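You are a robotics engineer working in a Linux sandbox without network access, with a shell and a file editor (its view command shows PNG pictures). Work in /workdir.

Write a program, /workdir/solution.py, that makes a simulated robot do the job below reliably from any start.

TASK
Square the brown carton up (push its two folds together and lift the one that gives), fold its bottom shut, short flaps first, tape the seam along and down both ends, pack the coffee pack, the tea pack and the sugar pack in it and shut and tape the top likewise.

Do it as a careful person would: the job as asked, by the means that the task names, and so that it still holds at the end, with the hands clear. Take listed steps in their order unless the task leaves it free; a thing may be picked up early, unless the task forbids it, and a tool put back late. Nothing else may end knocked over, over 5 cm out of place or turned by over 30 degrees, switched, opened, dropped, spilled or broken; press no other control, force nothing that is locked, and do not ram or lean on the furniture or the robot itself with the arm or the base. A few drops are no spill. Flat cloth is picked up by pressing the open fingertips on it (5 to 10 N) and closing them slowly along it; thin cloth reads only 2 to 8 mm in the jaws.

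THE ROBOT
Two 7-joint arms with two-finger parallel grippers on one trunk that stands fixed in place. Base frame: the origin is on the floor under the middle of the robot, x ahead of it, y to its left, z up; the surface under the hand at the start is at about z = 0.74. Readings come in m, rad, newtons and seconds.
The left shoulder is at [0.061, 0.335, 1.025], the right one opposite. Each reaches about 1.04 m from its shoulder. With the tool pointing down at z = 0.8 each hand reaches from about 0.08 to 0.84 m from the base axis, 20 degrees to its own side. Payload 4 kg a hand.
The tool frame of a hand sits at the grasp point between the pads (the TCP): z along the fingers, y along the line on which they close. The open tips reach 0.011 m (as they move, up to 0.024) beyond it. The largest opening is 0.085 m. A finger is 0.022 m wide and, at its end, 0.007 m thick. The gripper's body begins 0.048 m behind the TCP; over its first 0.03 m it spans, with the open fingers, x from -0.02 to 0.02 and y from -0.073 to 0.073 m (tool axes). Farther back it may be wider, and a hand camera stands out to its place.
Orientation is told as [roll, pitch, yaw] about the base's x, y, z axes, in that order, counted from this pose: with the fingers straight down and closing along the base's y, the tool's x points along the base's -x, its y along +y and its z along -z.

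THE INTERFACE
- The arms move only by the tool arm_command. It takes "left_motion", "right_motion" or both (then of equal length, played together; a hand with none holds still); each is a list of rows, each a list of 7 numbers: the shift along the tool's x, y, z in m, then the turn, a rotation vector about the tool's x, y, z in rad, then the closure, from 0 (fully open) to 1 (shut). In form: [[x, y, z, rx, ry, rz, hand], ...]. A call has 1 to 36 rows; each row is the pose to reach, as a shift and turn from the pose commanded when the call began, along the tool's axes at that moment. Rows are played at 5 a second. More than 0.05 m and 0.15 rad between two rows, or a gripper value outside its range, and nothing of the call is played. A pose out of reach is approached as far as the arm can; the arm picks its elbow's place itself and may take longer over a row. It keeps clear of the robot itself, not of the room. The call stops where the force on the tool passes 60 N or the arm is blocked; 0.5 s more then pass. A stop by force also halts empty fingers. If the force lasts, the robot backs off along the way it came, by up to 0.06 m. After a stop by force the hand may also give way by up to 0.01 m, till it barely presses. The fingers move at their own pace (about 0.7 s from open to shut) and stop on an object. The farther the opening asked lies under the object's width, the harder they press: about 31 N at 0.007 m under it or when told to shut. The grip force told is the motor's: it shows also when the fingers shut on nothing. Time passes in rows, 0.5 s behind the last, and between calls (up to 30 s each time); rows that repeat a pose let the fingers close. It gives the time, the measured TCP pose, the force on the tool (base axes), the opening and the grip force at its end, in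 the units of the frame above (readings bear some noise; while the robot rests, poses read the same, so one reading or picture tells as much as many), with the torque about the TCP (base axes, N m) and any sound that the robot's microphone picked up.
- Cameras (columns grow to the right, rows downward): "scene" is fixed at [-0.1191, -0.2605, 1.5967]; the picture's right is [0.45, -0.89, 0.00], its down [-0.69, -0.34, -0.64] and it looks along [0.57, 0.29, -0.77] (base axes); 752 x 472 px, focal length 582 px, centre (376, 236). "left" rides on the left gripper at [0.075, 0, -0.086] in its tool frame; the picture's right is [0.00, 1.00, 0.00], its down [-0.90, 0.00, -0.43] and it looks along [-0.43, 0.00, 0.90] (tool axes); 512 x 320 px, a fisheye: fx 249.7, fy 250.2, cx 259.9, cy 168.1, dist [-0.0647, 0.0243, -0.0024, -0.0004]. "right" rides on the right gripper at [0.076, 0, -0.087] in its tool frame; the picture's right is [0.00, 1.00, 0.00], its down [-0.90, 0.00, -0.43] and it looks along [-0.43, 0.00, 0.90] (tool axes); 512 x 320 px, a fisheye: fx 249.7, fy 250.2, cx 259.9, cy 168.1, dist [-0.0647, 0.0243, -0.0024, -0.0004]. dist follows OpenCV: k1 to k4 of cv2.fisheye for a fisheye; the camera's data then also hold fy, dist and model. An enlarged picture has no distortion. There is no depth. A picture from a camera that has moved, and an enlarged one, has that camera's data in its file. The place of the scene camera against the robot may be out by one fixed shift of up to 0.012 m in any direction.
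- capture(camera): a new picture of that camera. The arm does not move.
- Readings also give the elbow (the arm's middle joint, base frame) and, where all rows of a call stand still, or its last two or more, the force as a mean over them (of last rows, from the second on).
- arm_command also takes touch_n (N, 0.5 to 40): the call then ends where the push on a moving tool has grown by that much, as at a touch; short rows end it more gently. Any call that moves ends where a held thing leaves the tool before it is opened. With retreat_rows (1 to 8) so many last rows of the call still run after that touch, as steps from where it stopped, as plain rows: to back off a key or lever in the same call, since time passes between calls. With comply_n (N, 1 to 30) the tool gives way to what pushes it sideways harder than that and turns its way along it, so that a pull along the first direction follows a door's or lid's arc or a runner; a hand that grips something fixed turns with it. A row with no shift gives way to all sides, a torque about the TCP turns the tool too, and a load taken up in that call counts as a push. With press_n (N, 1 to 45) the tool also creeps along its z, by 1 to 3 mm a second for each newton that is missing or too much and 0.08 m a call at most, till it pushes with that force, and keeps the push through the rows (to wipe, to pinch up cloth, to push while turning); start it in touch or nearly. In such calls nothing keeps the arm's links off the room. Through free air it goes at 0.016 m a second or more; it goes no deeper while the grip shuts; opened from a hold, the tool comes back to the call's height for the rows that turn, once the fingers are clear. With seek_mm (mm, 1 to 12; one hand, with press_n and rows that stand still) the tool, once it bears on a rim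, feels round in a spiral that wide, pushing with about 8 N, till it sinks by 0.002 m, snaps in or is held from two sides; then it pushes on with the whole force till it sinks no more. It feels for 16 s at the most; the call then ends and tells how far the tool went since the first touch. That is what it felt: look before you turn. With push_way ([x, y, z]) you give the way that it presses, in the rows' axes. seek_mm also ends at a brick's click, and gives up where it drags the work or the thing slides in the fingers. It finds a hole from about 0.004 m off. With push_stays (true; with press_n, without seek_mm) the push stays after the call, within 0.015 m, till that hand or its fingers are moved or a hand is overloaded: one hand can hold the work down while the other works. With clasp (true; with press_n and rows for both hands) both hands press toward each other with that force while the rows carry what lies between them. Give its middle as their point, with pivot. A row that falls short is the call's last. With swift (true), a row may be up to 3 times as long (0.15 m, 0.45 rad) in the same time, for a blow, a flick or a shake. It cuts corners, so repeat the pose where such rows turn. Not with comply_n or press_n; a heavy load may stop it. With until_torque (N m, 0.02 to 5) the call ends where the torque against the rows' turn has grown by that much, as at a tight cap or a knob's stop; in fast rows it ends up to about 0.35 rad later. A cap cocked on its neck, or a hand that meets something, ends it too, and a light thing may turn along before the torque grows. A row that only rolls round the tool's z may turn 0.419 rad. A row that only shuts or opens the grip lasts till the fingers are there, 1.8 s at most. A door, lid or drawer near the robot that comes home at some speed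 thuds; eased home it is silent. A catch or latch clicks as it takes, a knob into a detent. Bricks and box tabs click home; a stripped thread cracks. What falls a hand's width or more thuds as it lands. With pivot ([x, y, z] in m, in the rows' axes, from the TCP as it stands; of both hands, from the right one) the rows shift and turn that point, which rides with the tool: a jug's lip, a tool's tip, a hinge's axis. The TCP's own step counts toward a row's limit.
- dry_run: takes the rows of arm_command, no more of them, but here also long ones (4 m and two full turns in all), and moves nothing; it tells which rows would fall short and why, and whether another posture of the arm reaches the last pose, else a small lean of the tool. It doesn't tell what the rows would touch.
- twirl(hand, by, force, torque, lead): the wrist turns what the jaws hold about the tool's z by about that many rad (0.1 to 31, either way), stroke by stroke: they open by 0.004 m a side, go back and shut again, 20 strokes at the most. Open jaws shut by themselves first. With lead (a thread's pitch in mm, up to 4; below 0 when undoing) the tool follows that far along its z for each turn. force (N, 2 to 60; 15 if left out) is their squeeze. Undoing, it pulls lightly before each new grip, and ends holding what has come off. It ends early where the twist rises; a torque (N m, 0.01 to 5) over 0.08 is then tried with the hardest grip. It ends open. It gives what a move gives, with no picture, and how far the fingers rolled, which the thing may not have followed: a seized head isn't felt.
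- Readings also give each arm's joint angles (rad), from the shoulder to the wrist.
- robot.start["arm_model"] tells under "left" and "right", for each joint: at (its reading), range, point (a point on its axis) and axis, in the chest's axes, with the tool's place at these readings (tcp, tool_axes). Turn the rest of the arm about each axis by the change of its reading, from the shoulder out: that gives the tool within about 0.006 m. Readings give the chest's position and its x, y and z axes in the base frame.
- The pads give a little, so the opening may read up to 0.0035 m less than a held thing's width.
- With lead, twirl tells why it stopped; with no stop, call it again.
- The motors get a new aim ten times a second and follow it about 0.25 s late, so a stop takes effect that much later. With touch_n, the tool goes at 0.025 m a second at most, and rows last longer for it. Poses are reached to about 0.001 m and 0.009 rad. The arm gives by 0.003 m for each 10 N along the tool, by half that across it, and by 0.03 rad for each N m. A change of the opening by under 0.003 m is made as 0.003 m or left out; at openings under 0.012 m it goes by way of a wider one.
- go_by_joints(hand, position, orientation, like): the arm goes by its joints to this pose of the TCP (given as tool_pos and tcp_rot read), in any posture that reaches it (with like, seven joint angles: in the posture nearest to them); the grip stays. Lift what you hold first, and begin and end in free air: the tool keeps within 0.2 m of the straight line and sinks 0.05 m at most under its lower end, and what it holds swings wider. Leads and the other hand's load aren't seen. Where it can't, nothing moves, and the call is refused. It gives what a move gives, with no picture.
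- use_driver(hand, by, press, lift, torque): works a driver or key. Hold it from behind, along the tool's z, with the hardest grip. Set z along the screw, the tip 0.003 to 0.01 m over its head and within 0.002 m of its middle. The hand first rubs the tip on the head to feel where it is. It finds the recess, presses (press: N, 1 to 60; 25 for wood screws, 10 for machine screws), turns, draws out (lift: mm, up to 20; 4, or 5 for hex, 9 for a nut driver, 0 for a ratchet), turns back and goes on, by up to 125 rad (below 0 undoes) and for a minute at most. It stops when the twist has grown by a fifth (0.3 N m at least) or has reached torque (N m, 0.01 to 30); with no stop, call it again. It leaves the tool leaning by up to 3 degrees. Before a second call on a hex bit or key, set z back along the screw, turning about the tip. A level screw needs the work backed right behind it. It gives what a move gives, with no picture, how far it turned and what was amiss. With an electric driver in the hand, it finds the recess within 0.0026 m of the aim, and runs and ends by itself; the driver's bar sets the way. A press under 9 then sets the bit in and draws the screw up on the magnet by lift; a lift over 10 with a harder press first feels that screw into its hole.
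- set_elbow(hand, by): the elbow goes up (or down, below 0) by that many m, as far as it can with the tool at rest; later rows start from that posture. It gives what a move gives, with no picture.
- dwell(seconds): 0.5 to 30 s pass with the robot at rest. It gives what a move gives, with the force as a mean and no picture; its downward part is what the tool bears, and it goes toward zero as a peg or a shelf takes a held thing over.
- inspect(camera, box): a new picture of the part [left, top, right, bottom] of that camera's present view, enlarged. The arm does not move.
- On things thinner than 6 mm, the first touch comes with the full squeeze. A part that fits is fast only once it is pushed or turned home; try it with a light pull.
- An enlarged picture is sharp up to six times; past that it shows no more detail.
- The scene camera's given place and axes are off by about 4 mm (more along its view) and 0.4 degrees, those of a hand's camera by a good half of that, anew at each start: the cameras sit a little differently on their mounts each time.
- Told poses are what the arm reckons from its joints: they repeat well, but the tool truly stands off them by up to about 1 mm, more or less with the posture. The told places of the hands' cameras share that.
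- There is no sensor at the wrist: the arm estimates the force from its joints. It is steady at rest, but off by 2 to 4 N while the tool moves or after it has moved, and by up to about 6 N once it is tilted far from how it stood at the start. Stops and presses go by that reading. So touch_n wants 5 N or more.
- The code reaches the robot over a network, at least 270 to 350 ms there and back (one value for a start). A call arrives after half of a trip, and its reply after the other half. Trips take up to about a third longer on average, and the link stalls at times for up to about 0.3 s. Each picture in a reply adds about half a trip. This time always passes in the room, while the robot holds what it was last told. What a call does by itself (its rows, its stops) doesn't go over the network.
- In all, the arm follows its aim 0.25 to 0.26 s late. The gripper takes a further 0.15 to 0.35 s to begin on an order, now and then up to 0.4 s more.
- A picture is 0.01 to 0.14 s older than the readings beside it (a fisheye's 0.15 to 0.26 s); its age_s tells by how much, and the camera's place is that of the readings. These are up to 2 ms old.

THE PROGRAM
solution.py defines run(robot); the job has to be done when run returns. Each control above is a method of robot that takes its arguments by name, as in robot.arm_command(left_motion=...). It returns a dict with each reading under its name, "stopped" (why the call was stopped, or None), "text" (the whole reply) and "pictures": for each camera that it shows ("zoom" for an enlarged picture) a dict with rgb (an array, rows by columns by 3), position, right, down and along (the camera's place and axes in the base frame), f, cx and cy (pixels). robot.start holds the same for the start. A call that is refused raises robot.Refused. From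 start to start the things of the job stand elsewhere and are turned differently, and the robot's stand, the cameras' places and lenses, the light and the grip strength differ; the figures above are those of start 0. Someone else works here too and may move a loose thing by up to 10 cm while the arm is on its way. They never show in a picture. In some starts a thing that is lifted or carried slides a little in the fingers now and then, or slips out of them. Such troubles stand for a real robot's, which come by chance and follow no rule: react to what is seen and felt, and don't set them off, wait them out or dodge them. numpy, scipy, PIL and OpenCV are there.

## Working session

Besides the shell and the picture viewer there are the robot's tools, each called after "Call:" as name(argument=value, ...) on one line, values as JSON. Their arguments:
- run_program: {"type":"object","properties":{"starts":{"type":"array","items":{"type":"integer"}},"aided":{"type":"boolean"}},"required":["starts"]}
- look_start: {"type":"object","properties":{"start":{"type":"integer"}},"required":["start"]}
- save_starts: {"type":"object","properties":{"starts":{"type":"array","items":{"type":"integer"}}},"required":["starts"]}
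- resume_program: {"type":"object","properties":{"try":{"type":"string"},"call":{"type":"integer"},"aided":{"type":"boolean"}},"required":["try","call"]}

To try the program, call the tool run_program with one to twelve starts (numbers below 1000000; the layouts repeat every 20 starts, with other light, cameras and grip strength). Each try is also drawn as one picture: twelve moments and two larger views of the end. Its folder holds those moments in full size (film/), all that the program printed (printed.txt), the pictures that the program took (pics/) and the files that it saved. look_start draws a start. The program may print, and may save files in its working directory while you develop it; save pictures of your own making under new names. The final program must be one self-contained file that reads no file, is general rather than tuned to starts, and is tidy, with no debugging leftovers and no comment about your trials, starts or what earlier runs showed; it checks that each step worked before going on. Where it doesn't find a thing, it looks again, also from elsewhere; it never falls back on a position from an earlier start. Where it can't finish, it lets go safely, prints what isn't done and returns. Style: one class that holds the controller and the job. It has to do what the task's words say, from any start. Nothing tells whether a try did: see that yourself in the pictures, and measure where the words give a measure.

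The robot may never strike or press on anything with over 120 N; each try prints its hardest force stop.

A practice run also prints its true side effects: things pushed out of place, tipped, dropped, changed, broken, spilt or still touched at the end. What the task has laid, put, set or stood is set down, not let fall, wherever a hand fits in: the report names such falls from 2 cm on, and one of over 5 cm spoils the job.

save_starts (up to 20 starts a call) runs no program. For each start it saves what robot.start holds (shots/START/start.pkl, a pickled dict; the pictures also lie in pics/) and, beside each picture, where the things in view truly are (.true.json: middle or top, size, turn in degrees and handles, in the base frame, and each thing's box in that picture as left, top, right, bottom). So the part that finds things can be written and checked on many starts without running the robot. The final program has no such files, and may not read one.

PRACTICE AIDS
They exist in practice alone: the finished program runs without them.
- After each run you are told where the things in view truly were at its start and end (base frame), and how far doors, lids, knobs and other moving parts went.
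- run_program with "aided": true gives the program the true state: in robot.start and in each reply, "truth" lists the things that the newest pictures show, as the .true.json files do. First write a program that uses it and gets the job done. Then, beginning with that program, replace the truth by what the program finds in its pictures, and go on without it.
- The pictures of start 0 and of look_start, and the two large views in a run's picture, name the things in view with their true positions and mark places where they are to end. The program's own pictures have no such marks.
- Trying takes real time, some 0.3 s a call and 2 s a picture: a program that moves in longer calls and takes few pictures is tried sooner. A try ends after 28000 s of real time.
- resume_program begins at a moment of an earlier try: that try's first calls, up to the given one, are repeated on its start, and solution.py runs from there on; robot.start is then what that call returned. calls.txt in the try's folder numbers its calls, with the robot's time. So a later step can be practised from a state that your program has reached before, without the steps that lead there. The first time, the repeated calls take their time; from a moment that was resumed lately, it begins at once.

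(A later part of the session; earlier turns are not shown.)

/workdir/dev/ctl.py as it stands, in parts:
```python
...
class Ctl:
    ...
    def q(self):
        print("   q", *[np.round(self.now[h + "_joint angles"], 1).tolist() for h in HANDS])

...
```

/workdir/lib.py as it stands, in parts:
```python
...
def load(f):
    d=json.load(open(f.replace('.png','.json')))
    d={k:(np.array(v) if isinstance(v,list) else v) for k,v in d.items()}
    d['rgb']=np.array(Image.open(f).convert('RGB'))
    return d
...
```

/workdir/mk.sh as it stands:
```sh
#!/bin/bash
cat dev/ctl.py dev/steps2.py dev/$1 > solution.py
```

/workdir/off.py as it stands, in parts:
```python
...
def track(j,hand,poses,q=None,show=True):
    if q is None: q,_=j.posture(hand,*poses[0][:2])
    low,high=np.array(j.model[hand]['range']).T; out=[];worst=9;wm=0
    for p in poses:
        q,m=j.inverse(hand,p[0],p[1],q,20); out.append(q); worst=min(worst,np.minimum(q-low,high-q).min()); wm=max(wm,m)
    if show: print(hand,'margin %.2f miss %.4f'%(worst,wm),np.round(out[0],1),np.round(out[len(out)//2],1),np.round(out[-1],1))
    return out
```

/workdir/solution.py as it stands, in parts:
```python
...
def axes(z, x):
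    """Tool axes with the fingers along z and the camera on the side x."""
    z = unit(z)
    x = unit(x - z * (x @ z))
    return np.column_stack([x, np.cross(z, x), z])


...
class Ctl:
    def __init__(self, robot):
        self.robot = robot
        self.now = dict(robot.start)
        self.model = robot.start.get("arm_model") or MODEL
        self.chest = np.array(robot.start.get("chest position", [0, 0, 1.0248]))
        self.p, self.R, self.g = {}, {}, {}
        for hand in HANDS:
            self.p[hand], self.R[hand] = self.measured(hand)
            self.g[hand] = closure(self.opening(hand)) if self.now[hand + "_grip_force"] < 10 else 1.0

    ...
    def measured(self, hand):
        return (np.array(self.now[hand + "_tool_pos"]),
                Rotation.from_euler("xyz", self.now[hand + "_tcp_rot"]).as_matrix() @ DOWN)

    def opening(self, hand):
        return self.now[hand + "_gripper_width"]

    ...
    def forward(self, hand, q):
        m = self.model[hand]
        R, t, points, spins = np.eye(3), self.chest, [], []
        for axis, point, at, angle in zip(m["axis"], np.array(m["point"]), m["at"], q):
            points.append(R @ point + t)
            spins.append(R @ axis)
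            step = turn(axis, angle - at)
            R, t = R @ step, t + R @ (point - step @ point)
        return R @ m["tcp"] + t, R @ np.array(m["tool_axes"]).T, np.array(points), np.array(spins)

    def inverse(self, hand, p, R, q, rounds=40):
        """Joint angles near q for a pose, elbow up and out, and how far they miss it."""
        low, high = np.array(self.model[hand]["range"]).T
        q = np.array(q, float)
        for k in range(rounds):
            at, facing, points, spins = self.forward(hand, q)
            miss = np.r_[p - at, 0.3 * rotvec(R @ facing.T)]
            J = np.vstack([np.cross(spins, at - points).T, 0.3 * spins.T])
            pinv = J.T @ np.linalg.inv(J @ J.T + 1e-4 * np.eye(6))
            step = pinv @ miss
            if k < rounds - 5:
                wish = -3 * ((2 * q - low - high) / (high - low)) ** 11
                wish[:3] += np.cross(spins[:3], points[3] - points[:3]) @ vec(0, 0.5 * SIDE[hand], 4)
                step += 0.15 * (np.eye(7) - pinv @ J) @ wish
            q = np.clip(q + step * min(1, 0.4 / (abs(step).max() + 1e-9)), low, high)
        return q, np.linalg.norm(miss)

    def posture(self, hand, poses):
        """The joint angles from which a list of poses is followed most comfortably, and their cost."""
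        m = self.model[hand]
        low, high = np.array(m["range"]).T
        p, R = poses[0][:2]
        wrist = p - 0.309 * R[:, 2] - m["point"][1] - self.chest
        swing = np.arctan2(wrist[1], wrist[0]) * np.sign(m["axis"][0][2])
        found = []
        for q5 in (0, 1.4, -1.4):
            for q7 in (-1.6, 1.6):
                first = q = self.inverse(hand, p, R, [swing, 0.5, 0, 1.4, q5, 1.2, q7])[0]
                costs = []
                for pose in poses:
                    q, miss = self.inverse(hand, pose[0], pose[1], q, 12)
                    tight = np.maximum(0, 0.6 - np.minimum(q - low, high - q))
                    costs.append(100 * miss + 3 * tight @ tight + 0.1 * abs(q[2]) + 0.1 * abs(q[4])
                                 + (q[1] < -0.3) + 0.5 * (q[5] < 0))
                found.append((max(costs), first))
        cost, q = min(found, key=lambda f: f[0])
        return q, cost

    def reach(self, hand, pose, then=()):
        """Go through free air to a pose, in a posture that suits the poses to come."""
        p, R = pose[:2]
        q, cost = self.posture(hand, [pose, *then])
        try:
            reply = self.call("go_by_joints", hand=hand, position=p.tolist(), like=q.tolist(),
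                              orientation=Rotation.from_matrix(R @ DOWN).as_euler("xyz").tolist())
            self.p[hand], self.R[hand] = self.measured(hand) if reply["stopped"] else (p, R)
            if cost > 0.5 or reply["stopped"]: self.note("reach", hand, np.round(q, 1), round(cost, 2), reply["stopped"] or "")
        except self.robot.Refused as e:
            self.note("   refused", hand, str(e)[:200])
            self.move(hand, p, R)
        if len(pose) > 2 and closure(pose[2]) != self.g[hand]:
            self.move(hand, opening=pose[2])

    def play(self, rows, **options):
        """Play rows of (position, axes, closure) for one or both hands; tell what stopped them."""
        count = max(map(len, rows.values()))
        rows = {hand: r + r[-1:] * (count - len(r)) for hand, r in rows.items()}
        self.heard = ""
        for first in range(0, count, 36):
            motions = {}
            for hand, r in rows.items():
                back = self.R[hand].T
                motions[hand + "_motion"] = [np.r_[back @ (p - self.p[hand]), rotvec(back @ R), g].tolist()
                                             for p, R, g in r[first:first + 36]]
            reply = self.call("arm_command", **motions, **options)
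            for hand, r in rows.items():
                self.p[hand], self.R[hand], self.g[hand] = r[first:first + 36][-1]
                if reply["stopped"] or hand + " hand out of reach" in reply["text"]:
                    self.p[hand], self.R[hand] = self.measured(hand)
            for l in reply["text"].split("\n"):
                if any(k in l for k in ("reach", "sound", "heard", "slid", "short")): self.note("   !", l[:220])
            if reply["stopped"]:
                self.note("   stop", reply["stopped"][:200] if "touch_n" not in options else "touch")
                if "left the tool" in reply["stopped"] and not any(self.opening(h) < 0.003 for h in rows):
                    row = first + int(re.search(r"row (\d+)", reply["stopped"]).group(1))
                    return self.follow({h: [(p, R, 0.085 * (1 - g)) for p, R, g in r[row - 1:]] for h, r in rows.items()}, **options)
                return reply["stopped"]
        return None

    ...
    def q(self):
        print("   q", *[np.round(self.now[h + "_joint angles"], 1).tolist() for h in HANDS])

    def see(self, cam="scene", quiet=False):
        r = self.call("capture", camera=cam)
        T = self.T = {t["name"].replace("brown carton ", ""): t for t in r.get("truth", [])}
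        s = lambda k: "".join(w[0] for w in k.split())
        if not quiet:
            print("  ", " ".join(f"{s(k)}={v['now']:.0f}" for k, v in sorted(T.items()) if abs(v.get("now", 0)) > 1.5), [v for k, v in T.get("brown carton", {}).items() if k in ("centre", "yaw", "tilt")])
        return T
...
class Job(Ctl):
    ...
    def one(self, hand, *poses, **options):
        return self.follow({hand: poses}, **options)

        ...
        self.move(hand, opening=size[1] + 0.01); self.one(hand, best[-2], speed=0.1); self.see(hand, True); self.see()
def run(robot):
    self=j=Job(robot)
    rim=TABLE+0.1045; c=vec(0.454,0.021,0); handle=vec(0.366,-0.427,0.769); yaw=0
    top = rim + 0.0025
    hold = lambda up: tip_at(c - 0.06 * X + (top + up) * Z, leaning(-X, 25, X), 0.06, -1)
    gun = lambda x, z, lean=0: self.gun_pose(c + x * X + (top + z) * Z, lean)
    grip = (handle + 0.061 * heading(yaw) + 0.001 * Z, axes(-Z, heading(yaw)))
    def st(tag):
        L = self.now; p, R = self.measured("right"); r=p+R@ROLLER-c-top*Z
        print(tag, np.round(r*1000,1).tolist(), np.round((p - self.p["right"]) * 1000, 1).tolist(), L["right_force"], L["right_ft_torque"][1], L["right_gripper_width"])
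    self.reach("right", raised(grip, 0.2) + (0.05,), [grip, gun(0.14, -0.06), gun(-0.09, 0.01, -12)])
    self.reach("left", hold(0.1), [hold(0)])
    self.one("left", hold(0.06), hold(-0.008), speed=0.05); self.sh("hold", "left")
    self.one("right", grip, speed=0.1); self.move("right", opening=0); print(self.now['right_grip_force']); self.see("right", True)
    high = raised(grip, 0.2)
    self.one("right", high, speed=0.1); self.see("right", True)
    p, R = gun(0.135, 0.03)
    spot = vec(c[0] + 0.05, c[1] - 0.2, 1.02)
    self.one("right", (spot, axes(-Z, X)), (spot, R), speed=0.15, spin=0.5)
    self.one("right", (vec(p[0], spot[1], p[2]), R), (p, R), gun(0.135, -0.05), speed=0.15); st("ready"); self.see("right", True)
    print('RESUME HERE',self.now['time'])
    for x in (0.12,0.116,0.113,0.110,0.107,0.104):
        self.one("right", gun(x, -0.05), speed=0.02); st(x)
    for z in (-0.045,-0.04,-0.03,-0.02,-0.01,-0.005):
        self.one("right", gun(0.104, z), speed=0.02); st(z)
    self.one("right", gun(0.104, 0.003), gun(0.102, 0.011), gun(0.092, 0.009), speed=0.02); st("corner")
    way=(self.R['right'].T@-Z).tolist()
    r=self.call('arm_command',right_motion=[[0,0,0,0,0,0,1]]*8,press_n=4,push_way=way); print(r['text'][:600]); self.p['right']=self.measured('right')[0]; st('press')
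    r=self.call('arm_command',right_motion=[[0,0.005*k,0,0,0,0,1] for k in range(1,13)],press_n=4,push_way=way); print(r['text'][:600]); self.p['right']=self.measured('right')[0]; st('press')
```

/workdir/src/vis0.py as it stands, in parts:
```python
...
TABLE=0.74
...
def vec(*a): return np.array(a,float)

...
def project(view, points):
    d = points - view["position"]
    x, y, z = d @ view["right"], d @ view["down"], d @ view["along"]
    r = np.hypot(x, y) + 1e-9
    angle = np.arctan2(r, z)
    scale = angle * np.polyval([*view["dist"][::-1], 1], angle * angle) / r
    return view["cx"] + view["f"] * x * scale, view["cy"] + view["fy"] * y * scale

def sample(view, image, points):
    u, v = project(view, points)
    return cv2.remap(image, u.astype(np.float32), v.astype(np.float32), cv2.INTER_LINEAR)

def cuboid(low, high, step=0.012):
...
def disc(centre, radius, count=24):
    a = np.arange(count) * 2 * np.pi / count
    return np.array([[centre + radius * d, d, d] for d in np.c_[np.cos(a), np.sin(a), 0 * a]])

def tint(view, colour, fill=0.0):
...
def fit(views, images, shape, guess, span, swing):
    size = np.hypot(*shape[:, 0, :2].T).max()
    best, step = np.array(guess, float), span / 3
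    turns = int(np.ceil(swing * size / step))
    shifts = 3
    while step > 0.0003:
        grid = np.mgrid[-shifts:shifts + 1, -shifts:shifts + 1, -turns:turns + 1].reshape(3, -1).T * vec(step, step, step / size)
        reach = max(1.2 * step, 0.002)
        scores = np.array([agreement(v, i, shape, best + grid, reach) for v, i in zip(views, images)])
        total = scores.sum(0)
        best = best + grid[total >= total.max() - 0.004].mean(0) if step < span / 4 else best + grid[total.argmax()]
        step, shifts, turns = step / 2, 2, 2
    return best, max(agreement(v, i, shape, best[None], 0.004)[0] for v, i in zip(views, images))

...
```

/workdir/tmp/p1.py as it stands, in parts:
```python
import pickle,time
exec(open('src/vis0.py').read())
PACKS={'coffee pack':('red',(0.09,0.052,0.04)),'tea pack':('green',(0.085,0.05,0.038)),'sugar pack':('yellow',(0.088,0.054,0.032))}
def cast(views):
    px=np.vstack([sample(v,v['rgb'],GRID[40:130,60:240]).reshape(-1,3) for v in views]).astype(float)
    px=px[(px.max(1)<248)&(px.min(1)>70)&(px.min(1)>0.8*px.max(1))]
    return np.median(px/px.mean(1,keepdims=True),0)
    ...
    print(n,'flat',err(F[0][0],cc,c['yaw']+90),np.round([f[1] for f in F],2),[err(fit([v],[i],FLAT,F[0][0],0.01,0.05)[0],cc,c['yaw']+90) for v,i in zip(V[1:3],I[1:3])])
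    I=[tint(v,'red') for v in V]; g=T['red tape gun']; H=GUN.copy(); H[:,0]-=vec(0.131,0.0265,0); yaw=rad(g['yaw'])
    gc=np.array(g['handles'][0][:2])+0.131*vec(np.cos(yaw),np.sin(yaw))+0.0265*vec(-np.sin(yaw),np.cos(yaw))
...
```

View /workdir/tmp/a.png

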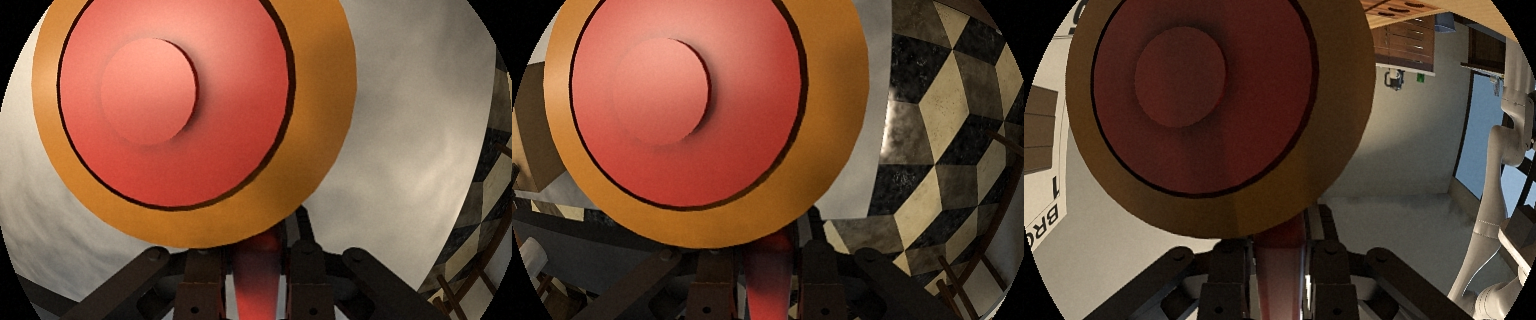

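```bash
cd /workdir && cat > tmp/p3.py <<'EOF'
src=open('src/vis0.py').read().replace("reach = max(1.2 * step, 0.002)","reach = max(1.2 * step, FINE)").replace("while step > 0.0003","while step > 0.0001")
exec(src)
from lib import load
import glob
FINE=0.0006
def seat(f,r=0.036,h=0.058,handle=True):
    v=load(f); v['hsv']=cv2.cvtColor(((cv2.GaussianBlur(v['rgb'].astype(np.float32),(0,0),0.6)+2)/255).astype(np.float32),cv2.COLOR_RGB2HSV)
    # camera in tool frame -> F frame
    M=np.array([[1,0,0],[0,0,1],[0,-1,0.]])
    v['position']=M@vec(0.076,0,-0.087)+TABLE*Z; v['right']=M@vec(0,1,0); v['down']=M@vec(-0.9033,0,-0.4292); v['along']=M@vec(-0.4292,0,0.9033)
    G=np.vstack([disc(vec(0.131,0.0265,h),r,48)]+([[q for q in cuboid((0.0,-0.011,0.013),(0.072,0.011,0.045),0.005) if 0.001<q[0,0]<0.07]] if handle else []))
    G[:,0]-=vec(0.061,0,0.030); G=G*vec(1,-1,-1)@M.T
    p,s=fit([v],[tint(v,'red')],G,(0,0,0),0.015,0.3)
    return np.round([p[0]*1e3,p[1]*1e3,np.degrees(p[2]),s],2).tolist()
fs=sorted(glob.glob('runs/036*/pics/3*_right.png'))
for r,h in ((0.036,0.058),(0.037,0.058),(0.038,0.058),(0.037,0.055),(0.036,0.055),(0.038,0.052)):
    for hd in (True,False): print(r,h,hd,[seat(f,r,h,hd) for f in fs[-3:]])
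print(fs[-3:], glob.glob('runs/02[89]*/pics/*_right.png')+glob.glob('runs/03[01]*/pics/*_right.png'))
EOF
./t tmp/p3.py
```

```text
0.036 0.058 True [[0.65, -0.97, -0.25, 0.72], [-0.17, 1.1, -1.92, 0.77], [1.56, 1.13, 3.14, 0.71]]
0.036 0.058 False [[0.94, -1.8, 0.45, 0.79], [1.02, -1.72, 0.37, 0.79], [1.56, 0.94, 3.31, 0.78]]
0.037 0.058 True [[0.39, -0.34, 0.06, 0.73], [0.53, 1.32, -1.35, 0.77], [2.67, 0.98, 3.7, 0.67]]
0.037 0.058 False [[0.24, 7.05, -6.21, 0.83], [-0.05, 6.48, -5.51, 0.83], [3.28, 2.27, 2.06, 0.75]]
0.038 0.058 True [[0.56, -0.84, 1.22, 0.72], [0.5, 4.22, -3.0, 0.73], [2.45, 1.48, 4.19, 0.67]]
0.038 0.058 False [[0.29, 2.19, -1.29, 0.79], [0.58, 2.03, -1.08, 0.79], [1.35, 5.0, 1.51, 0.77]]
0.037 0.055 True [[0.45, -2.14, -1.0, 0.73], [0.55, -3.28, 0.0, 0.7], [3.4, -0.62, 2.02, 0.67]]
0.037 0.055 False [[-0.07, 4.03, -6.19, 0.83], [-0.19, 3.88, -5.93, 0.83], [3.4, -1.17, 2.4, 0.75]]
0.036 0.055 True [[0.59, -3.68, -0.55, 0.72], [-0.12, -1.7, -2.06, 0.76], [2.06, 0.73, 0.82, 0.75]]
0.036 0.055 False [[0.94, -5.04, 0.68, 0.79], [1.02, -5.05, 0.64, 0.79], [1.6, -3.01, 4.06, 0.78]]
0.038 0.052 True [[0.19, -3.98, -1.15, 0.72], [0.09, -2.19, -2.66, 0.75], [1.51, -2.03, 2.41, 0.65]]
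0.038 0.052 False [[0.15, -3.88, -1.23, 0.79], [0.42, -4.53, -0.65, 0.79], [1.53, -0.75, 1.32, 0.77]]
['runs/036_start5/pics/363_right.png', 'runs/036_start5/pics/365_right.png', 'runs/036_start5/pics/368_right.png'] ['runs/028_start5/pics/201_right.png', 'runs/028_start5/pics/150_right.png', 'runs/028_start5/pics/164_right.png', 'runs/028_start5/pics/148_right.png', 'runs/028_start5/pics/199_right.png', 'runs/028_start5/pics/212_right.png', 'runs/029_start5/pics/150_right.png', 'runs/031_start5/pics/150_right.png', 'runs/031_start5/pics/152_right.png', 'runs/031_start5/pics/166_right.png', 'runs/030_start5/pics/151_right.png']
```

```bash
cd /workdir && cat > tmp/p3.py <<'EOF'
exec(open('src/vis0.py').read())
from lib import load
import glob
def seat(f):
    v=load(f); v['hsv']=cv2.cvtColor(((cv2.GaussianBlur(v['rgb'].astype(np.float32),(0,0),0.6)+2)/255).astype(np.float32),cv2.COLOR_RGB2HSV)
    v['position']=vec(0.076,0,-0.087); v['right']=vec(0,1,0); v['down']=vec(-0.9033,0,-0.4292); v['along']=vec(-0.4292,0,0.9033)
    grid=np.dstack([*np.mgrid[0.02:0.12:0.0005, -0.076:0.024:0.0005], np.full((200,200),-0.028)])
    red=cv2.morphologyEx((sample(v,tint(v,'red'),grid)>0.5).astype(np.uint8),cv2.MORPH_OPEN,np.ones((5,5),np.uint8))
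    C=cv2.findContours(red,cv2.RETR_EXTERNAL,cv2.CHAIN_APPROX_NONE)[0]
    if not C: return None
    c=max(C,key=cv2.contourArea); (col,row),r=cv2.minEnclosingCircle(c)
    seen=grid[0,0]+0.0005*vec(row,col,0)
    return np.round(1e3*(v['position']+(seen-v['position'])*0.036/(r*0.0005)),1).tolist(), round(cv2.contourArea(c)/(np.pi*r*r),2)
for f in sorted(glob.glob('runs/036*/pics/3*_right.png'))[-3:]+sorted(glob.glob('runs/034*/pics/*_right.png'))[-4:]+sorted(glob.glob('runs/028*/pics/*_right.png'))[1:]+sorted(glob.glob('runs/03[12]*/pics/*_right.png')):
    if '000_' not in f: print(f,seat(f))
EOF
./t tmp/p3.py
```

```text
runs/036_start5/pics/363_right.png ([70.0, -27.9, -28.3], 0.87)
runs/036_start5/pics/365_right.png ([70.1, -27.8, -28.5], 0.86)
runs/036_start5/pics/368_right.png ([71.7, -27.0, -23.6], 0.85)
runs/034_start5/pics/364_right.png ([69.9, -27.9, -28.2], 0.87)
runs/034_start5/pics/366_right.png ([69.9, -27.7, -28.3], 0.87)
runs/034_start5/pics/415_right.png ([70.6, -27.2, -29.1], 0.85)
runs/034_start5/pics/417_right.png ([70.5, -27.2, -29.2], 0.85)
runs/028_start5/pics/150_right.png ([80.8, -27.6, -12.1], 0.72)
runs/028_start5/pics/164_right.png ([88.1, -23.4, 103.3], 0.35)
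runs/028_start5/pics/199_right.png None
runs/028_start5/pics/201_right.png ([136.4, -237.4, 172.4], 0.32)
runs/028_start5/pics/212_right.png ([89.1, -24.6, 106.5], 0.36)
runs/031_start5/pics/150_right.png ([70.6, -27.8, -28.7], 0.86)
runs/031_start5/pics/152_right.png ([70.5, -27.9, -28.5], 0.86)
runs/031_start5/pics/166_right.png ([73.0, -27.4, -23.8], 0.84)
runs/032_start5/pics/151_right.png ([70.6, -27.8, -29.3], 0.86)
runs/032_start5/pics/153_right.png ([70.6, -27.6, -29.0], 0.85)
runs/032_start5/pics/204_right.png ([70.4, -28.2, -28.0], 0.87)
runs/032_start5/pics/206_right.png ([70.5, -27.8, -28.5], 0.86)
```

```bash
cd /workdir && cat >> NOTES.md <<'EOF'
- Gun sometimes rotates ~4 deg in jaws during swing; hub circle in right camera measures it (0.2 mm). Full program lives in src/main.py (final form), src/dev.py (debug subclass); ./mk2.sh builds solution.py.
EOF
cat > src/main.py <<'EOF'
"""Square up a flat carton, shut and tape its bottom, pack it, and shut and tape its top.

All seeing is done with the two hand cameras, by fitting the outlines of things to their colours.
A pose of a hand is (position, axes) or (position, axes, opening); a place on the table is (x, y, yaw).
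"""
import re

import cv2
import numpy as np
from scipy.spatial.transform import Rotation

X, Y, Z = np.eye(3)
rad = np.radians
HANDS = ("left", "right")
SIDE = {"left": 1.0, "right": -1.0}
DOWN = np.diag([-1.0, 1.0, -1.0])
TABLE = 0.74
CLEAR = TABLE + 0.35                    # above this height the hands travel freely

LONG, SHORT = 0.1018, 0.0718            # from the carton's middle to the middle of its end and side walls
BOARD, FLAP = 0.0035, 0.07
BOTTOM_RIM, TOP_RIM = 0.173, 0.1045     # height of the upper creases: standing on the top flaps, and on the bottom
PACKS = {"coffee": ("red", (0.090, 0.052, 0.040)),
         "tea": ("green", (0.085, 0.050, 0.038)),
         "sugar": ("yellow", (0.088, 0.054, 0.032))}

HUB_RADIUS, HANDLE_WIDTH = 0.036, 0.022
GRIP_FROM_HUB = np.array([-0.070, -0.0265, 0.030])    # in the axes of the gun as it lies, from the table up
HUB = np.array([0.070, -0.0265, -0.028])              # these two in the axes of the hand that holds it
ROLLER = np.array([0.177, 0.0325, 0.001])

COLOURS = {"red": (2, 15, 0.16), "brown": (31, 8, 0.24),        # hue, its spread, least saturation
           "yellow": (46, 9.5, 0.24), "green": (125, 55, 0.11)}
CELL = 0.005
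GRID = np.dstack([*np.meshgrid(0.1 + CELL * np.arange(180), -0.9 + CELL * np.arange(300), indexing="ij"),
                  np.full((180, 300), TABLE)])


class Failed(Exception):
    """A step could not be done."""


class Slipped(Failed):
    """What a hand held is no longer in it."""


def vec(*a):
    return np.array(a, float)


def unit(v):
    return v / np.linalg.norm(v)


def turn(axis, angle):
    x, y, z = unit(np.asarray(axis, float))
    k = np.array([[0, -z, y], [z, 0, -x], [-y, x, 0]])
    return np.eye(3) + np.sin(angle) * k + (1 - np.cos(angle)) * k @ k


def rotvec(matrix):
    return Rotation.from_matrix(matrix).as_rotvec()


def heading(yaw):
    return vec(np.cos(yaw), np.sin(yaw), 0)


def wrap(angle, period=np.pi):
    return (angle + period / 2) % period - period / 2


def on_table(place, offset=(0, 0, 0)):
    """A point given in the axes of a place on the table."""
    return vec(place[0], place[1], TABLE) + np.asarray(offset) @ turn(Z, place[2]).T


def axes(z, x):
    """Tool axes with the fingers along z and the camera on the side x."""
    z = unit(z)
    x = unit(x - z * (x @ z))
    return np.column_stack([x, np.cross(z, x), z])


def leaning(out, degrees, camera):
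    """Axes of a hand that points down and leans toward `out`."""
    return axes(-Z * np.cos(rad(degrees)) - out * np.sin(rad(degrees)), camera)


def tip_at(point, R, opening, edge=0.0):
    """The pose with the fingertips at a point: their middle, their edge on the camera's side (1) or the other (-1)."""
    length = np.interp(opening, [0, 0.02, 0.035, 0.05, 0.07, 0.085], [0.024, 0.0235, 0.0225, 0.0205, 0.016, 0.011])
    return point - 0.011 * edge * R[:, 0] - length * R[:, 2], R, opening


def moved(pose, by):
    return (pose[0] + by, *pose[1:])


def closure(opening):
    return float(np.clip(1 - opening / 0.085, 0, 1))


def cuboid(low, high, step=0.012):
    """Points along the edges of a block, each with the normals of the two faces that meet there."""
    low, high, rows = vec(*low), vec(*high), []
    for k in range(3):
        i, j = (k + 1) % 3, (k + 2) % 3
        count = round((high[k] - low[k]) / step)
        for n in range(count):
            for a, b in ((-1, -1), (-1, 1), (1, -1), (1, 1)):
                share = np.zeros(3)
                share[[k, i, j]] = (n + 0.5) / count, a > 0, b > 0
                rows.append([low + share * (high - low), a * np.eye(3)[i], b * np.eye(3)[j]])
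    return np.array(rows)


def block(length, width, height, step=0.012):
    return cuboid((-length / 2, -width / 2, 0), (length / 2, width / 2, height), step)


def gun_outline():
    """The red parts of the lying tape gun, about its hub."""
    rim = [[HUB_RADIUS * d + 0.058 * Z, d, d] for d in map(heading, np.arange(24) * np.pi / 12)]
    handle = cuboid((-0.191, -0.0375, 0.013), (-0.059, -0.0155, 0.045))
    return np.vstack([rim, handle[handle[:, 0, 0] < -0.066]])


def walls_outline(rim):
    """The foot and the corners of the standing carton, its seam along x."""
    edges = block(2 * LONG + BOARD, 2 * SHORT + BOARD, rim)
    return edges[edges[:, 0, 2] < rim - 0.001]


def sample(view, image, points):
    """What an image of a fisheye view holds at a two-dimensional array of points in the room."""
    d = points - view["position"]
    x, y, z = d @ view["right"], d @ view["down"], d @ view["along"]
    r = np.hypot(x, y) + 1e-9
    angle = np.arctan2(r, z)
    scale = angle * np.polyval([*view["dist"][::-1], 1], angle * angle) / r
    u, v = view["cx"] + view["f"] * x * scale, view["cy"] + view["fy"] * y * scale
    return cv2.remap(image, u.astype(np.float32), v.astype(np.float32), cv2.INTER_LINEAR)


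def tint(view, colour, fill=0.0):
    """From 0 to 1, how surely each pixel has a colour; `fill` closes labels of about that half width."""
    hue, spread, least = COLOURS[colour]
    h, s, v = np.moveaxis(cv2.cvtColor(view["colour"], cv2.COLOR_RGB2HSV), 2, 0)
    image = (np.clip((spread - abs(wrap(h - hue, 360))) / 3 + 0.5, 0, 1) * np.clip(1.5 * s / least - 1, 0, 1)
             * np.clip(v / 0.04 - 1, 0, 1)).astype(np.float32)
    size = 2 * int(fill * view["f"] / (view["position"][2] - TABLE)) + 1
    return cv2.morphologyEx(image, cv2.MORPH_CLOSE, cv2.getStructuringElement(cv2.MORPH_ELLIPSE, (size, size)))


def agreement(view, image, outline, places, reach):
    """For each place, the share of the silhouette that has the colour just inside it and not just outside."""
    c, s = np.cos(places[:, 2:]), np.sin(places[:, 2:])
    points, a, b = (np.stack([c * v[:, 0] - s * v[:, 1], s * v[:, 0] + c * v[:, 1], 0 * c + v[:, 2]], -1)
                    for v in outline.swapaxes(0, 1))
    points += np.c_[places[:, :2], np.full(len(places), TABLE)][:, None]
    sight = view["position"] - points
    shows = (((a * sight).sum(-1) > 0) != ((b * sight).sum(-1) > 0)) | (outline[:, 1] == outline[:, 2]).all(1)
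    out = 0.7 * reach * (a + b)
    contrast = sample(view, image, points - out) - sample(view, image, points + out)
    return (shows * contrast).sum(1) / np.maximum(shows.sum(1), 1)


def fit(views, images, outline, guess, span, swing):
    """The place within span and swing of a guess where an outline suits the images best, and how well."""
    size = np.hypot(*outline[:, 0, :2].T).max()
    place, step = vec(*guess), span / 3
    shifts, turns = 3, int(np.ceil(swing * size / step))
    while step > 0.0003:
        grid = np.mgrid[-shifts:shifts + 1, -shifts:shifts + 1, -turns:turns + 1].reshape(3, -1).T
        places = place + grid * vec(step, step, step / size)
        scores = sum(agreement(v, i, outline, places, max(1.2 * step, 0.002)) for v, i in zip(views, images))
        place = places[scores >= scores.max() - 0.004].mean(0) if step < span / 4 else places[scores.argmax()]
        step, shifts, turns = step / 2, 2, 2
    return place, max(agreement(v, i, outline, place[None], 0.004)[0] for v, i in zip(views, images))


def patch(place, low, high):
    """The cells of the table's map under a rectangle given in the axes of a place."""
    local = (GRID - on_table(place)) @ turn(Z, place[2])
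    return ((local[..., :2] >= low) & (local[..., :2] <= high)).all(-1)


def distance_to(cells):
    """For each cell of the map the distance to these cells, below zero within them."""
    outside, inside = (cv2.distanceTransform(m.astype(np.uint8), cv2.DIST_L2, 5) for m in (~cells, cells))
    return CELL * (np.minimum(outside, 1000) - inside)


def lookup(chart, points):
    cell = np.round((np.asarray(points)[..., :2] - GRID[0, 0, :2]) / CELL).astype(int)
    return chart[np.clip(cell[..., 0], 0, chart.shape[0] - 1), np.clip(cell[..., 1], 0, chart.shape[1] - 1)]


class CartonPacker:
    def __init__(self, robot):
        self.robot = robot
        self.now = dict(robot.start)
        self.model = robot.start["arm_model"]
        self.chest = vec(*robot.start["chest position"])
        self.p, self.R = {}, {}
        self.g = {hand: closure(self.opening(hand)) for hand in HANDS}
        self.held = dict.fromkeys(HANDS, 0.0)           # the width of what each hand holds
        self.clasping = False
        self.heard = []
        self.cast = dict.fromkeys(HANDS, np.ones(3))    # the colour cast of each camera
        self.places = {}                                # where each thing was last seen or put
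        self.bench = self.room = self.tall = None       # maps: the table top, its free part, what stands up on it
        self.spot = self.gun_home = self.slide_path = None
        for hand in HANDS:
            self.resync(hand)

    # ---- the arms

    def call(self, control, **args):
        reply = getattr(self.robot, control)(**args)
        self.now.update(reply)
        return reply

    def measured(self, hand):
        return vec(*self.now[hand + "_tool_pos"]), Rotation.from_euler("xyz", self.now[hand + "_tcp_rot"]).as_matrix() @ DOWN

    def resync(self, hand):
        self.p[hand], self.R[hand] = self.measured(hand)

    def opening(self, hand):
        return self.now[hand + "_gripper_width"]

    def force(self, hand):
        return vec(*self.now[hand + "_force"])

    def from_shoulder(self, hand, point):
        """The level way from a shoulder to a point."""
        return (point - self.chest - self.model[hand]["point"][1]) * vec(1, 1, 0)

    def lean_to_reach(self, hand, point):
        """The turn that leans an upright hand toward its shoulder as far as a distant point needs."""
        way = self.from_shoulder(hand, point)
        return turn(np.cross(way, Z), rad(np.interp(np.linalg.norm(way), [0.64, 0.8], [0, 20])))

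    def forward(self, hand, q):
        """The tool's pose at these joint angles, and a point on each joint's axis with its direction."""
        m = self.model[hand]
        R, t, points, spins = np.eye(3), self.chest, [], []
        for axis, point, at, angle in zip(m["axis"], np.array(m["point"]), m["at"], q):
            points.append(R @ point + t)
            spins.append(R @ axis)
            step = turn(axis, angle - at)
            R, t = R @ step, t + R @ (point - step @ point)
        return R @ m["tcp"] + t, R @ np.array(m["tool_axes"]).T, np.array(points), np.array(spins)

    def inverse(self, hand, pose, q, rounds):
        """Joint angles near q for a pose, elbow up and out, and how far they miss it."""
        low, high = np.array(self.model[hand]["range"]).T
        for k in range(rounds):
            at, facing, points, spins = self.forward(hand, q)
            miss = np.r_[pose[0] - at, 0.3 * rotvec(pose[1] @ facing.T)]
            jacobian = np.vstack([np.cross(spins, at - points).T, 0.3 * spins.T])
            solver = jacobian.T @ np.linalg.inv(jacobian @ jacobian.T + 1e-4 * np.eye(6))
            step = solver @ miss
            if k < rounds - 5:
                wish = -3 * ((2 * q - low - high) / (high - low)) ** 11
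                wish[:3] += np.cross(spins[:3], points[3] - points[:3]) @ vec(0, 0.5 * SIDE[hand], 4)
                step += 0.15 * (np.eye(7) - solver @ jacobian) @ wish
            q = np.clip(q + step * min(1, 0.4 / (abs(step).max() + 1e-9)), low, high)
        return q, np.linalg.norm(miss)

    def posture(self, hand, poses):
        """The joint angles from which a list of poses is followed most comfortably, and their cost."""
        m = self.model[hand]
        low, high = np.array(m["range"]).T
        wrist = self.from_shoulder(hand, poses[0][0] - 0.309 * poses[0][1][:, 2])
        swing = np.arctan2(wrist[1], wrist[0]) * np.sign(m["axis"][0][2])
        found = []
        for forearm in (0, 1.4, -1.4):
            for roll in (-1.6, 1.6):
                first = q = self.inverse(hand, poses[0], vec(swing, 0.5, 0, 1.4, forearm, 1.2, roll), 40)[0]
                costs = []
                for pose in poses:
                    q, miss = self.inverse(hand, pose, q, 12)
                    tight = np.maximum(0, 0.6 - np.minimum(q - low, high - q))
                    costs.append(100 * miss + 3 * tight @ tight + 0.1 * (abs(q[2]) + abs(q[4]))
                                 + (q[1] < -0.3) + 0.5 * (q[5] < 0))
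                found.append((first, max(costs)))
        return min(found, key=lambda f: f[1])

    def overhead(self, hand, pose):
        """A pose above the given one, clear of everything and within easy reach."""
        way = self.from_shoulder(hand, pose[0] - 0.309 * pose[1][:, 2])
        p = pose[0] - unit(way) * max(0, np.linalg.norm(way) - 0.55)
        return vec(p[0], p[1], max(p[2], CLEAR)), pose[1]

    def rise(self, *hands):
        low = [hand for hand in hands if self.p[hand][2] < CLEAR - 0.01]
        if low:
            self.follow({hand: [self.overhead(hand, (self.p[hand], self.R[hand]))] for hand in low})

    def approach(self, routes):
        """Bring hands from above to the first pose of their routes, in postures that suit the rest."""
        self.rise(*routes)
        for hand, route in routes.items():
            p, R = self.overhead(hand, route[0])
            q = self.posture(hand, [(p, R), *route])[0]
            try:
                reply = self.call("go_by_joints", hand=hand, position=p.tolist(), like=q.tolist(),
                                  orientation=Rotation.from_matrix(R @ DOWN).as_euler("xyz").tolist())
            except self.robot.Refused:
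                start, at = vec(*self.now[hand + "_joint angles"]), self.p[hand]
                self.move(hand, *((at + s * (p - at), self.forward(hand, start + s * (q - start))[1])
                                  for s in np.arange(1, 8) / 8), (p, R))
                continue
            if reply["stopped"]:
                self.resync(hand)
                raise Failed(f"the {hand} arm was stopped: {reply['stopped']}")
            self.p[hand], self.R[hand] = p, R
        self.follow({hand: route[:1] for hand, route in routes.items()})

    def follow(self, poses, speed=0.2, spin=0.6, **options):
        """Lead hands together through lists of poses, at so many m and rad a second; tell if a touch ended it."""
        rows = {hand: [] for hand in poses}
        last = {hand: (self.p[hand], self.R[hand], self.g[hand]) for hand in poses}
        for group in zip(*poses.values()):
            legs = {}
            for hand, pose in zip(poses, group):
                p, R, g = last[hand]
                last[hand] = (pose[0], pose[1], closure(pose[2]) if len(pose) > 2 else g)
                legs[hand] = (p, R, pose[0] - p, rotvec(pose[1] @ R.T))
            seconds = max(max(np.linalg.norm(shift) / speed, np.linalg.norm(w) / spin) for _, _, shift, w in legs.values())
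            count = max(1, int(np.ceil(5 * seconds - 1e-6)))
            for hand, (p, R, shift, w) in legs.items():
                rows[hand] += [(p + shift * s, Rotation.from_rotvec(w * s).as_matrix() @ R, last[hand][2])
                               for s in np.arange(1, count + 1) / count]
        return self.play(rows, speed, spin, options)

    def play(self, rows, speed, spin, options):
        for first in range(0, max(map(len, rows.values())), 36):
            motions = {hand + "_motion": [np.r_[(p - self.p[hand]) @ self.R[hand], rotvec(self.R[hand].T @ R), g].tolist()
                                          for p, R, g in r[first:first + 36]] for hand, r in rows.items()}
            reply = self.call("arm_command", **motions, **options)
            stop = reply["stopped"] or ""
            self.heard += re.findall(r"rip|snap", " ".join(re.findall(r"heard: .*", reply["text"])))
            for hand, r in rows.items():
                self.p[hand], self.R[hand], self.g[hand] = r[first:first + 36][-1]
                if stop or "press_n" in options or hand + " hand out of reach" in reply["text"]:
                    self.resync(hand)
            for hand in HANDS:
                if self.opening(hand) < self.held[hand] - 0.006:
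                    self.held[hand] = 0.0
                    raise Slipped(f"the {hand} hand lost what it held")
            if "left the tool" in stop:
                row = first + int(re.search(r"row (\d+)", stop).group(1))
                rest = {hand: [(p, R, 0.085 * (1 - g)) for p, R, g in r[row - 1:]] for hand, r in rows.items()}
                return self.follow(rest, speed, spin, **options)
            if stop and "touch_n" not in options:
                raise Failed(stop)
            if stop:
                return True
        return False

    def move(self, hand, *poses, **options):
        return self.follow({hand: poses}, **options)

    def both(self, poses, **options):
        return self.follow({hand: poses(hand) for hand in HANDS}, **options)

    def shift(self, hand, by, **options):
        return self.move(hand, (self.p[hand] + by, self.R[hand]), **options)

    def spread(self, apart, up, **options):
        self.both(lambda h: [(self.p[h] + apart * SIDE[h] * Y + up * Z, self.R[h])], **options)

    def jaws(self, hand, opening):
        self.move(hand, (self.p[hand], self.R[hand], opening))

    def grip(self, hand, width):
        """Close on a thing of that width; tell if it is there."""
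        self.jaws(hand, width - 0.012)
        if abs(self.opening(hand) - width + 0.001) < 0.004:
            self.held[hand] = width
        return bool(self.held[hand])

    def release(self, hand, opening):
        self.held[hand] = 0.0
        self.jaws(hand, opening)

    def stand_aside(self, hand):
        self.approach({hand: [(vec(0.38, 0.33 * SIDE[hand], CLEAR + 0.02), axes(-Z, SIDE[hand] * Y), 0.085)]})

    # ---- seeing

    def look(self, hand):
        return self.balanced(dict(self.call("capture", camera=hand)["pictures"][hand], hand=hand))

    def balanced(self, view):
        rgb = cv2.GaussianBlur(view["rgb"].astype(np.float32), (0, 0), 0.6) + 2
        return dict(view, colour=(rgb / (255 * self.cast[view["hand"]])).astype(np.float32))

    def look_from(self, x, left, right, lean=0):
        """A view from each hand, both turned toward the middle."""
        self.approach({hand: [(vec(x, y, CLEAR + 0.05 - 0.004 * lean), leaning(SIDE[hand] * Y, lean, SIDE[hand] * Y), 0.085)]
                       for hand, y in zip(HANDS, (left, right))})
        return [self.look(hand) for hand in HANDS]

    def look_at(self, place):
        return self.look_from(min(place[0], 0.53), max(place[1] + 0.2, -0.02), min(place[1] - 0.2, 0.02), 10)

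    def sweep(self, x):
        return self.look_from(x, 0.32, -0.24) + self.look_from(x, 0.06, -0.52)

    def footprint(self, name, margin=0.0):
        """The cells of the map that a thing covers."""
        place = self.places[name]
        if name == "gun":
            parts = [((-0.191, -0.04), (0, -0.014)), ((0, -0.075), (0.122, 0))]
            cells = np.linalg.norm(GRID - on_table(place), axis=2) < 0.055
        else:
            half = vec(*PACKS[name][1][:2]) / 2 if name in PACKS else vec(0.121, 0.171)
            parts, cells = [(-half, half)], False
        for low, high in parts:
            cells = cells | patch(place, low, high)
        return distance_to(cells) <= margin

    def find(self, name, views):
        """Note where the flat carton, the gun or a pack shows in these views; tell if it does."""
        if name in PACKS:
            colour, size = PACKS[name]
            outline, height, width, swing, fill, least = block(*size), size[2], 0.05, np.pi / 2, 0.025, 0.45
        elif name == "gun":
            colour, outline, height, width, swing, fill, least = "red", gun_outline(), 0.058, 0.07, np.pi, 0, 0.6
        else:
            colour, outline, height, width, swing, fill, least = "brown", block(0.241, 0.339, 0.006, 0.02), 0, 0.24, np.pi / 2, 0, 0.45
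        images = [tint(view, colour, fill) for view in views]
        seen = np.max([sample(v, i, GRID + height * Z) for v, i in zip(views, images)], 0) * self.bench
        peak = cv2.GaussianBlur(seen, (0, 0), 0.4 * width / CELL) - cv2.GaussianBlur(seen, (0, 0), 1.2 * width / CELL)
        tops = np.argwhere((peak == cv2.dilate(peak, np.ones((9, 9), np.uint8))) & (peak > 0.08))
        fits = [fit(views, images, outline, (*GRID[i, j, :2], 0), 0.018 + 0.12 * width, swing)
                for i, j in sorted(tops, key=lambda top: -peak[top[0], top[1]])[:4]]
        place, score = max(fits, key=lambda f: f[1], default=(None, 0))
        if score > least:
            self.places[name] = vec(place[0], place[1], wrap(place[2], 2 * swing))
        return score > least

    def search(self, name):
        """Look for a thing all over the table, from several heights of the hands' track."""
        if not any(self.find(name, self.sweep(x)) for x in (0.45, 0.54, 0.36)):
            raise Failed(f"the {name} is nowhere to be seen")

    def find_carton(self, outline, yaw):
        """The place of the opened carton, expected at the work spot with this yaw, and the views of it."""
        guess = vec(*self.spot[:2], yaw)
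        for aside in (0, -0.07, 0.07):
            views = self.look_at(guess + aside * X)
            images = [tint(view, "brown") for view in views]
            for span, swing in ((0.024, 0.12), (0.13, 0.7)):
                place, score = fit(views, images, outline, guess, span, swing)
                if score > 0.6:
                    return place, views
        raise Failed("the carton does not stand as it should")

    def survey(self):
        """Map the table top and find the things on it."""
        views = self.sweep(0.45)
        for hand in HANDS:
            pixels = np.vstack([sample(v, v["rgb"], GRID[40:130, 60:240]).reshape(-1, 3) for v in views if v["hand"] == hand])
            low, high = pixels.min(1), pixels.max(1)
            grey = pixels[(high < 248) & (low > 70) & (low > 0.8 * high)].astype(float)
            if len(grey):
                self.cast[hand] = np.median(grey / grey.mean(1, keepdims=True), 0)
        views = [self.balanced(view) for view in views]
        red, green, blue = np.moveaxis([sample(view, view["colour"], GRID) for view in views], 3, 0)
        light = (red + green + blue) / 3
        step = np.log((light[:, 2:72] + 0.02) / (light[:, :70] + 0.02)) * (light[:, :70] > 0.02)
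        edge = GRID[np.median(step[:, :, 60:220], axis=2).sum(0).argmax() + 1, 0, 0]
        stone = (red - blue < 0.028 * (red + blue + 0.02)) & (light > 0.17) & (green < 1.1 * red + 0.03)
        stone = np.any([cv2.morphologyEx(s.astype(np.uint8), cv2.MORPH_OPEN, np.ones((5, 5), np.uint8)) for s in stone], 0)
        stone &= GRID[..., 0] > edge
        columns = GRID[0, stone[GRID[:, 0, 0] < edge + 0.45].sum(0) > 30, 1]
        if len(columns) < 20:
            raise Failed("the table top is not to be seen")
        self.bench = (GRID[..., 0] > edge) & (GRID[..., 1] >= columns.min()) & (GRID[..., 1] <= columns.max())
        for name in ("flat carton", "gun", *PACKS):
            if not self.find(name, views):
                self.search(name)
            stone |= self.footprint(name, 0.005 if name == "flat carton" else 0.025)
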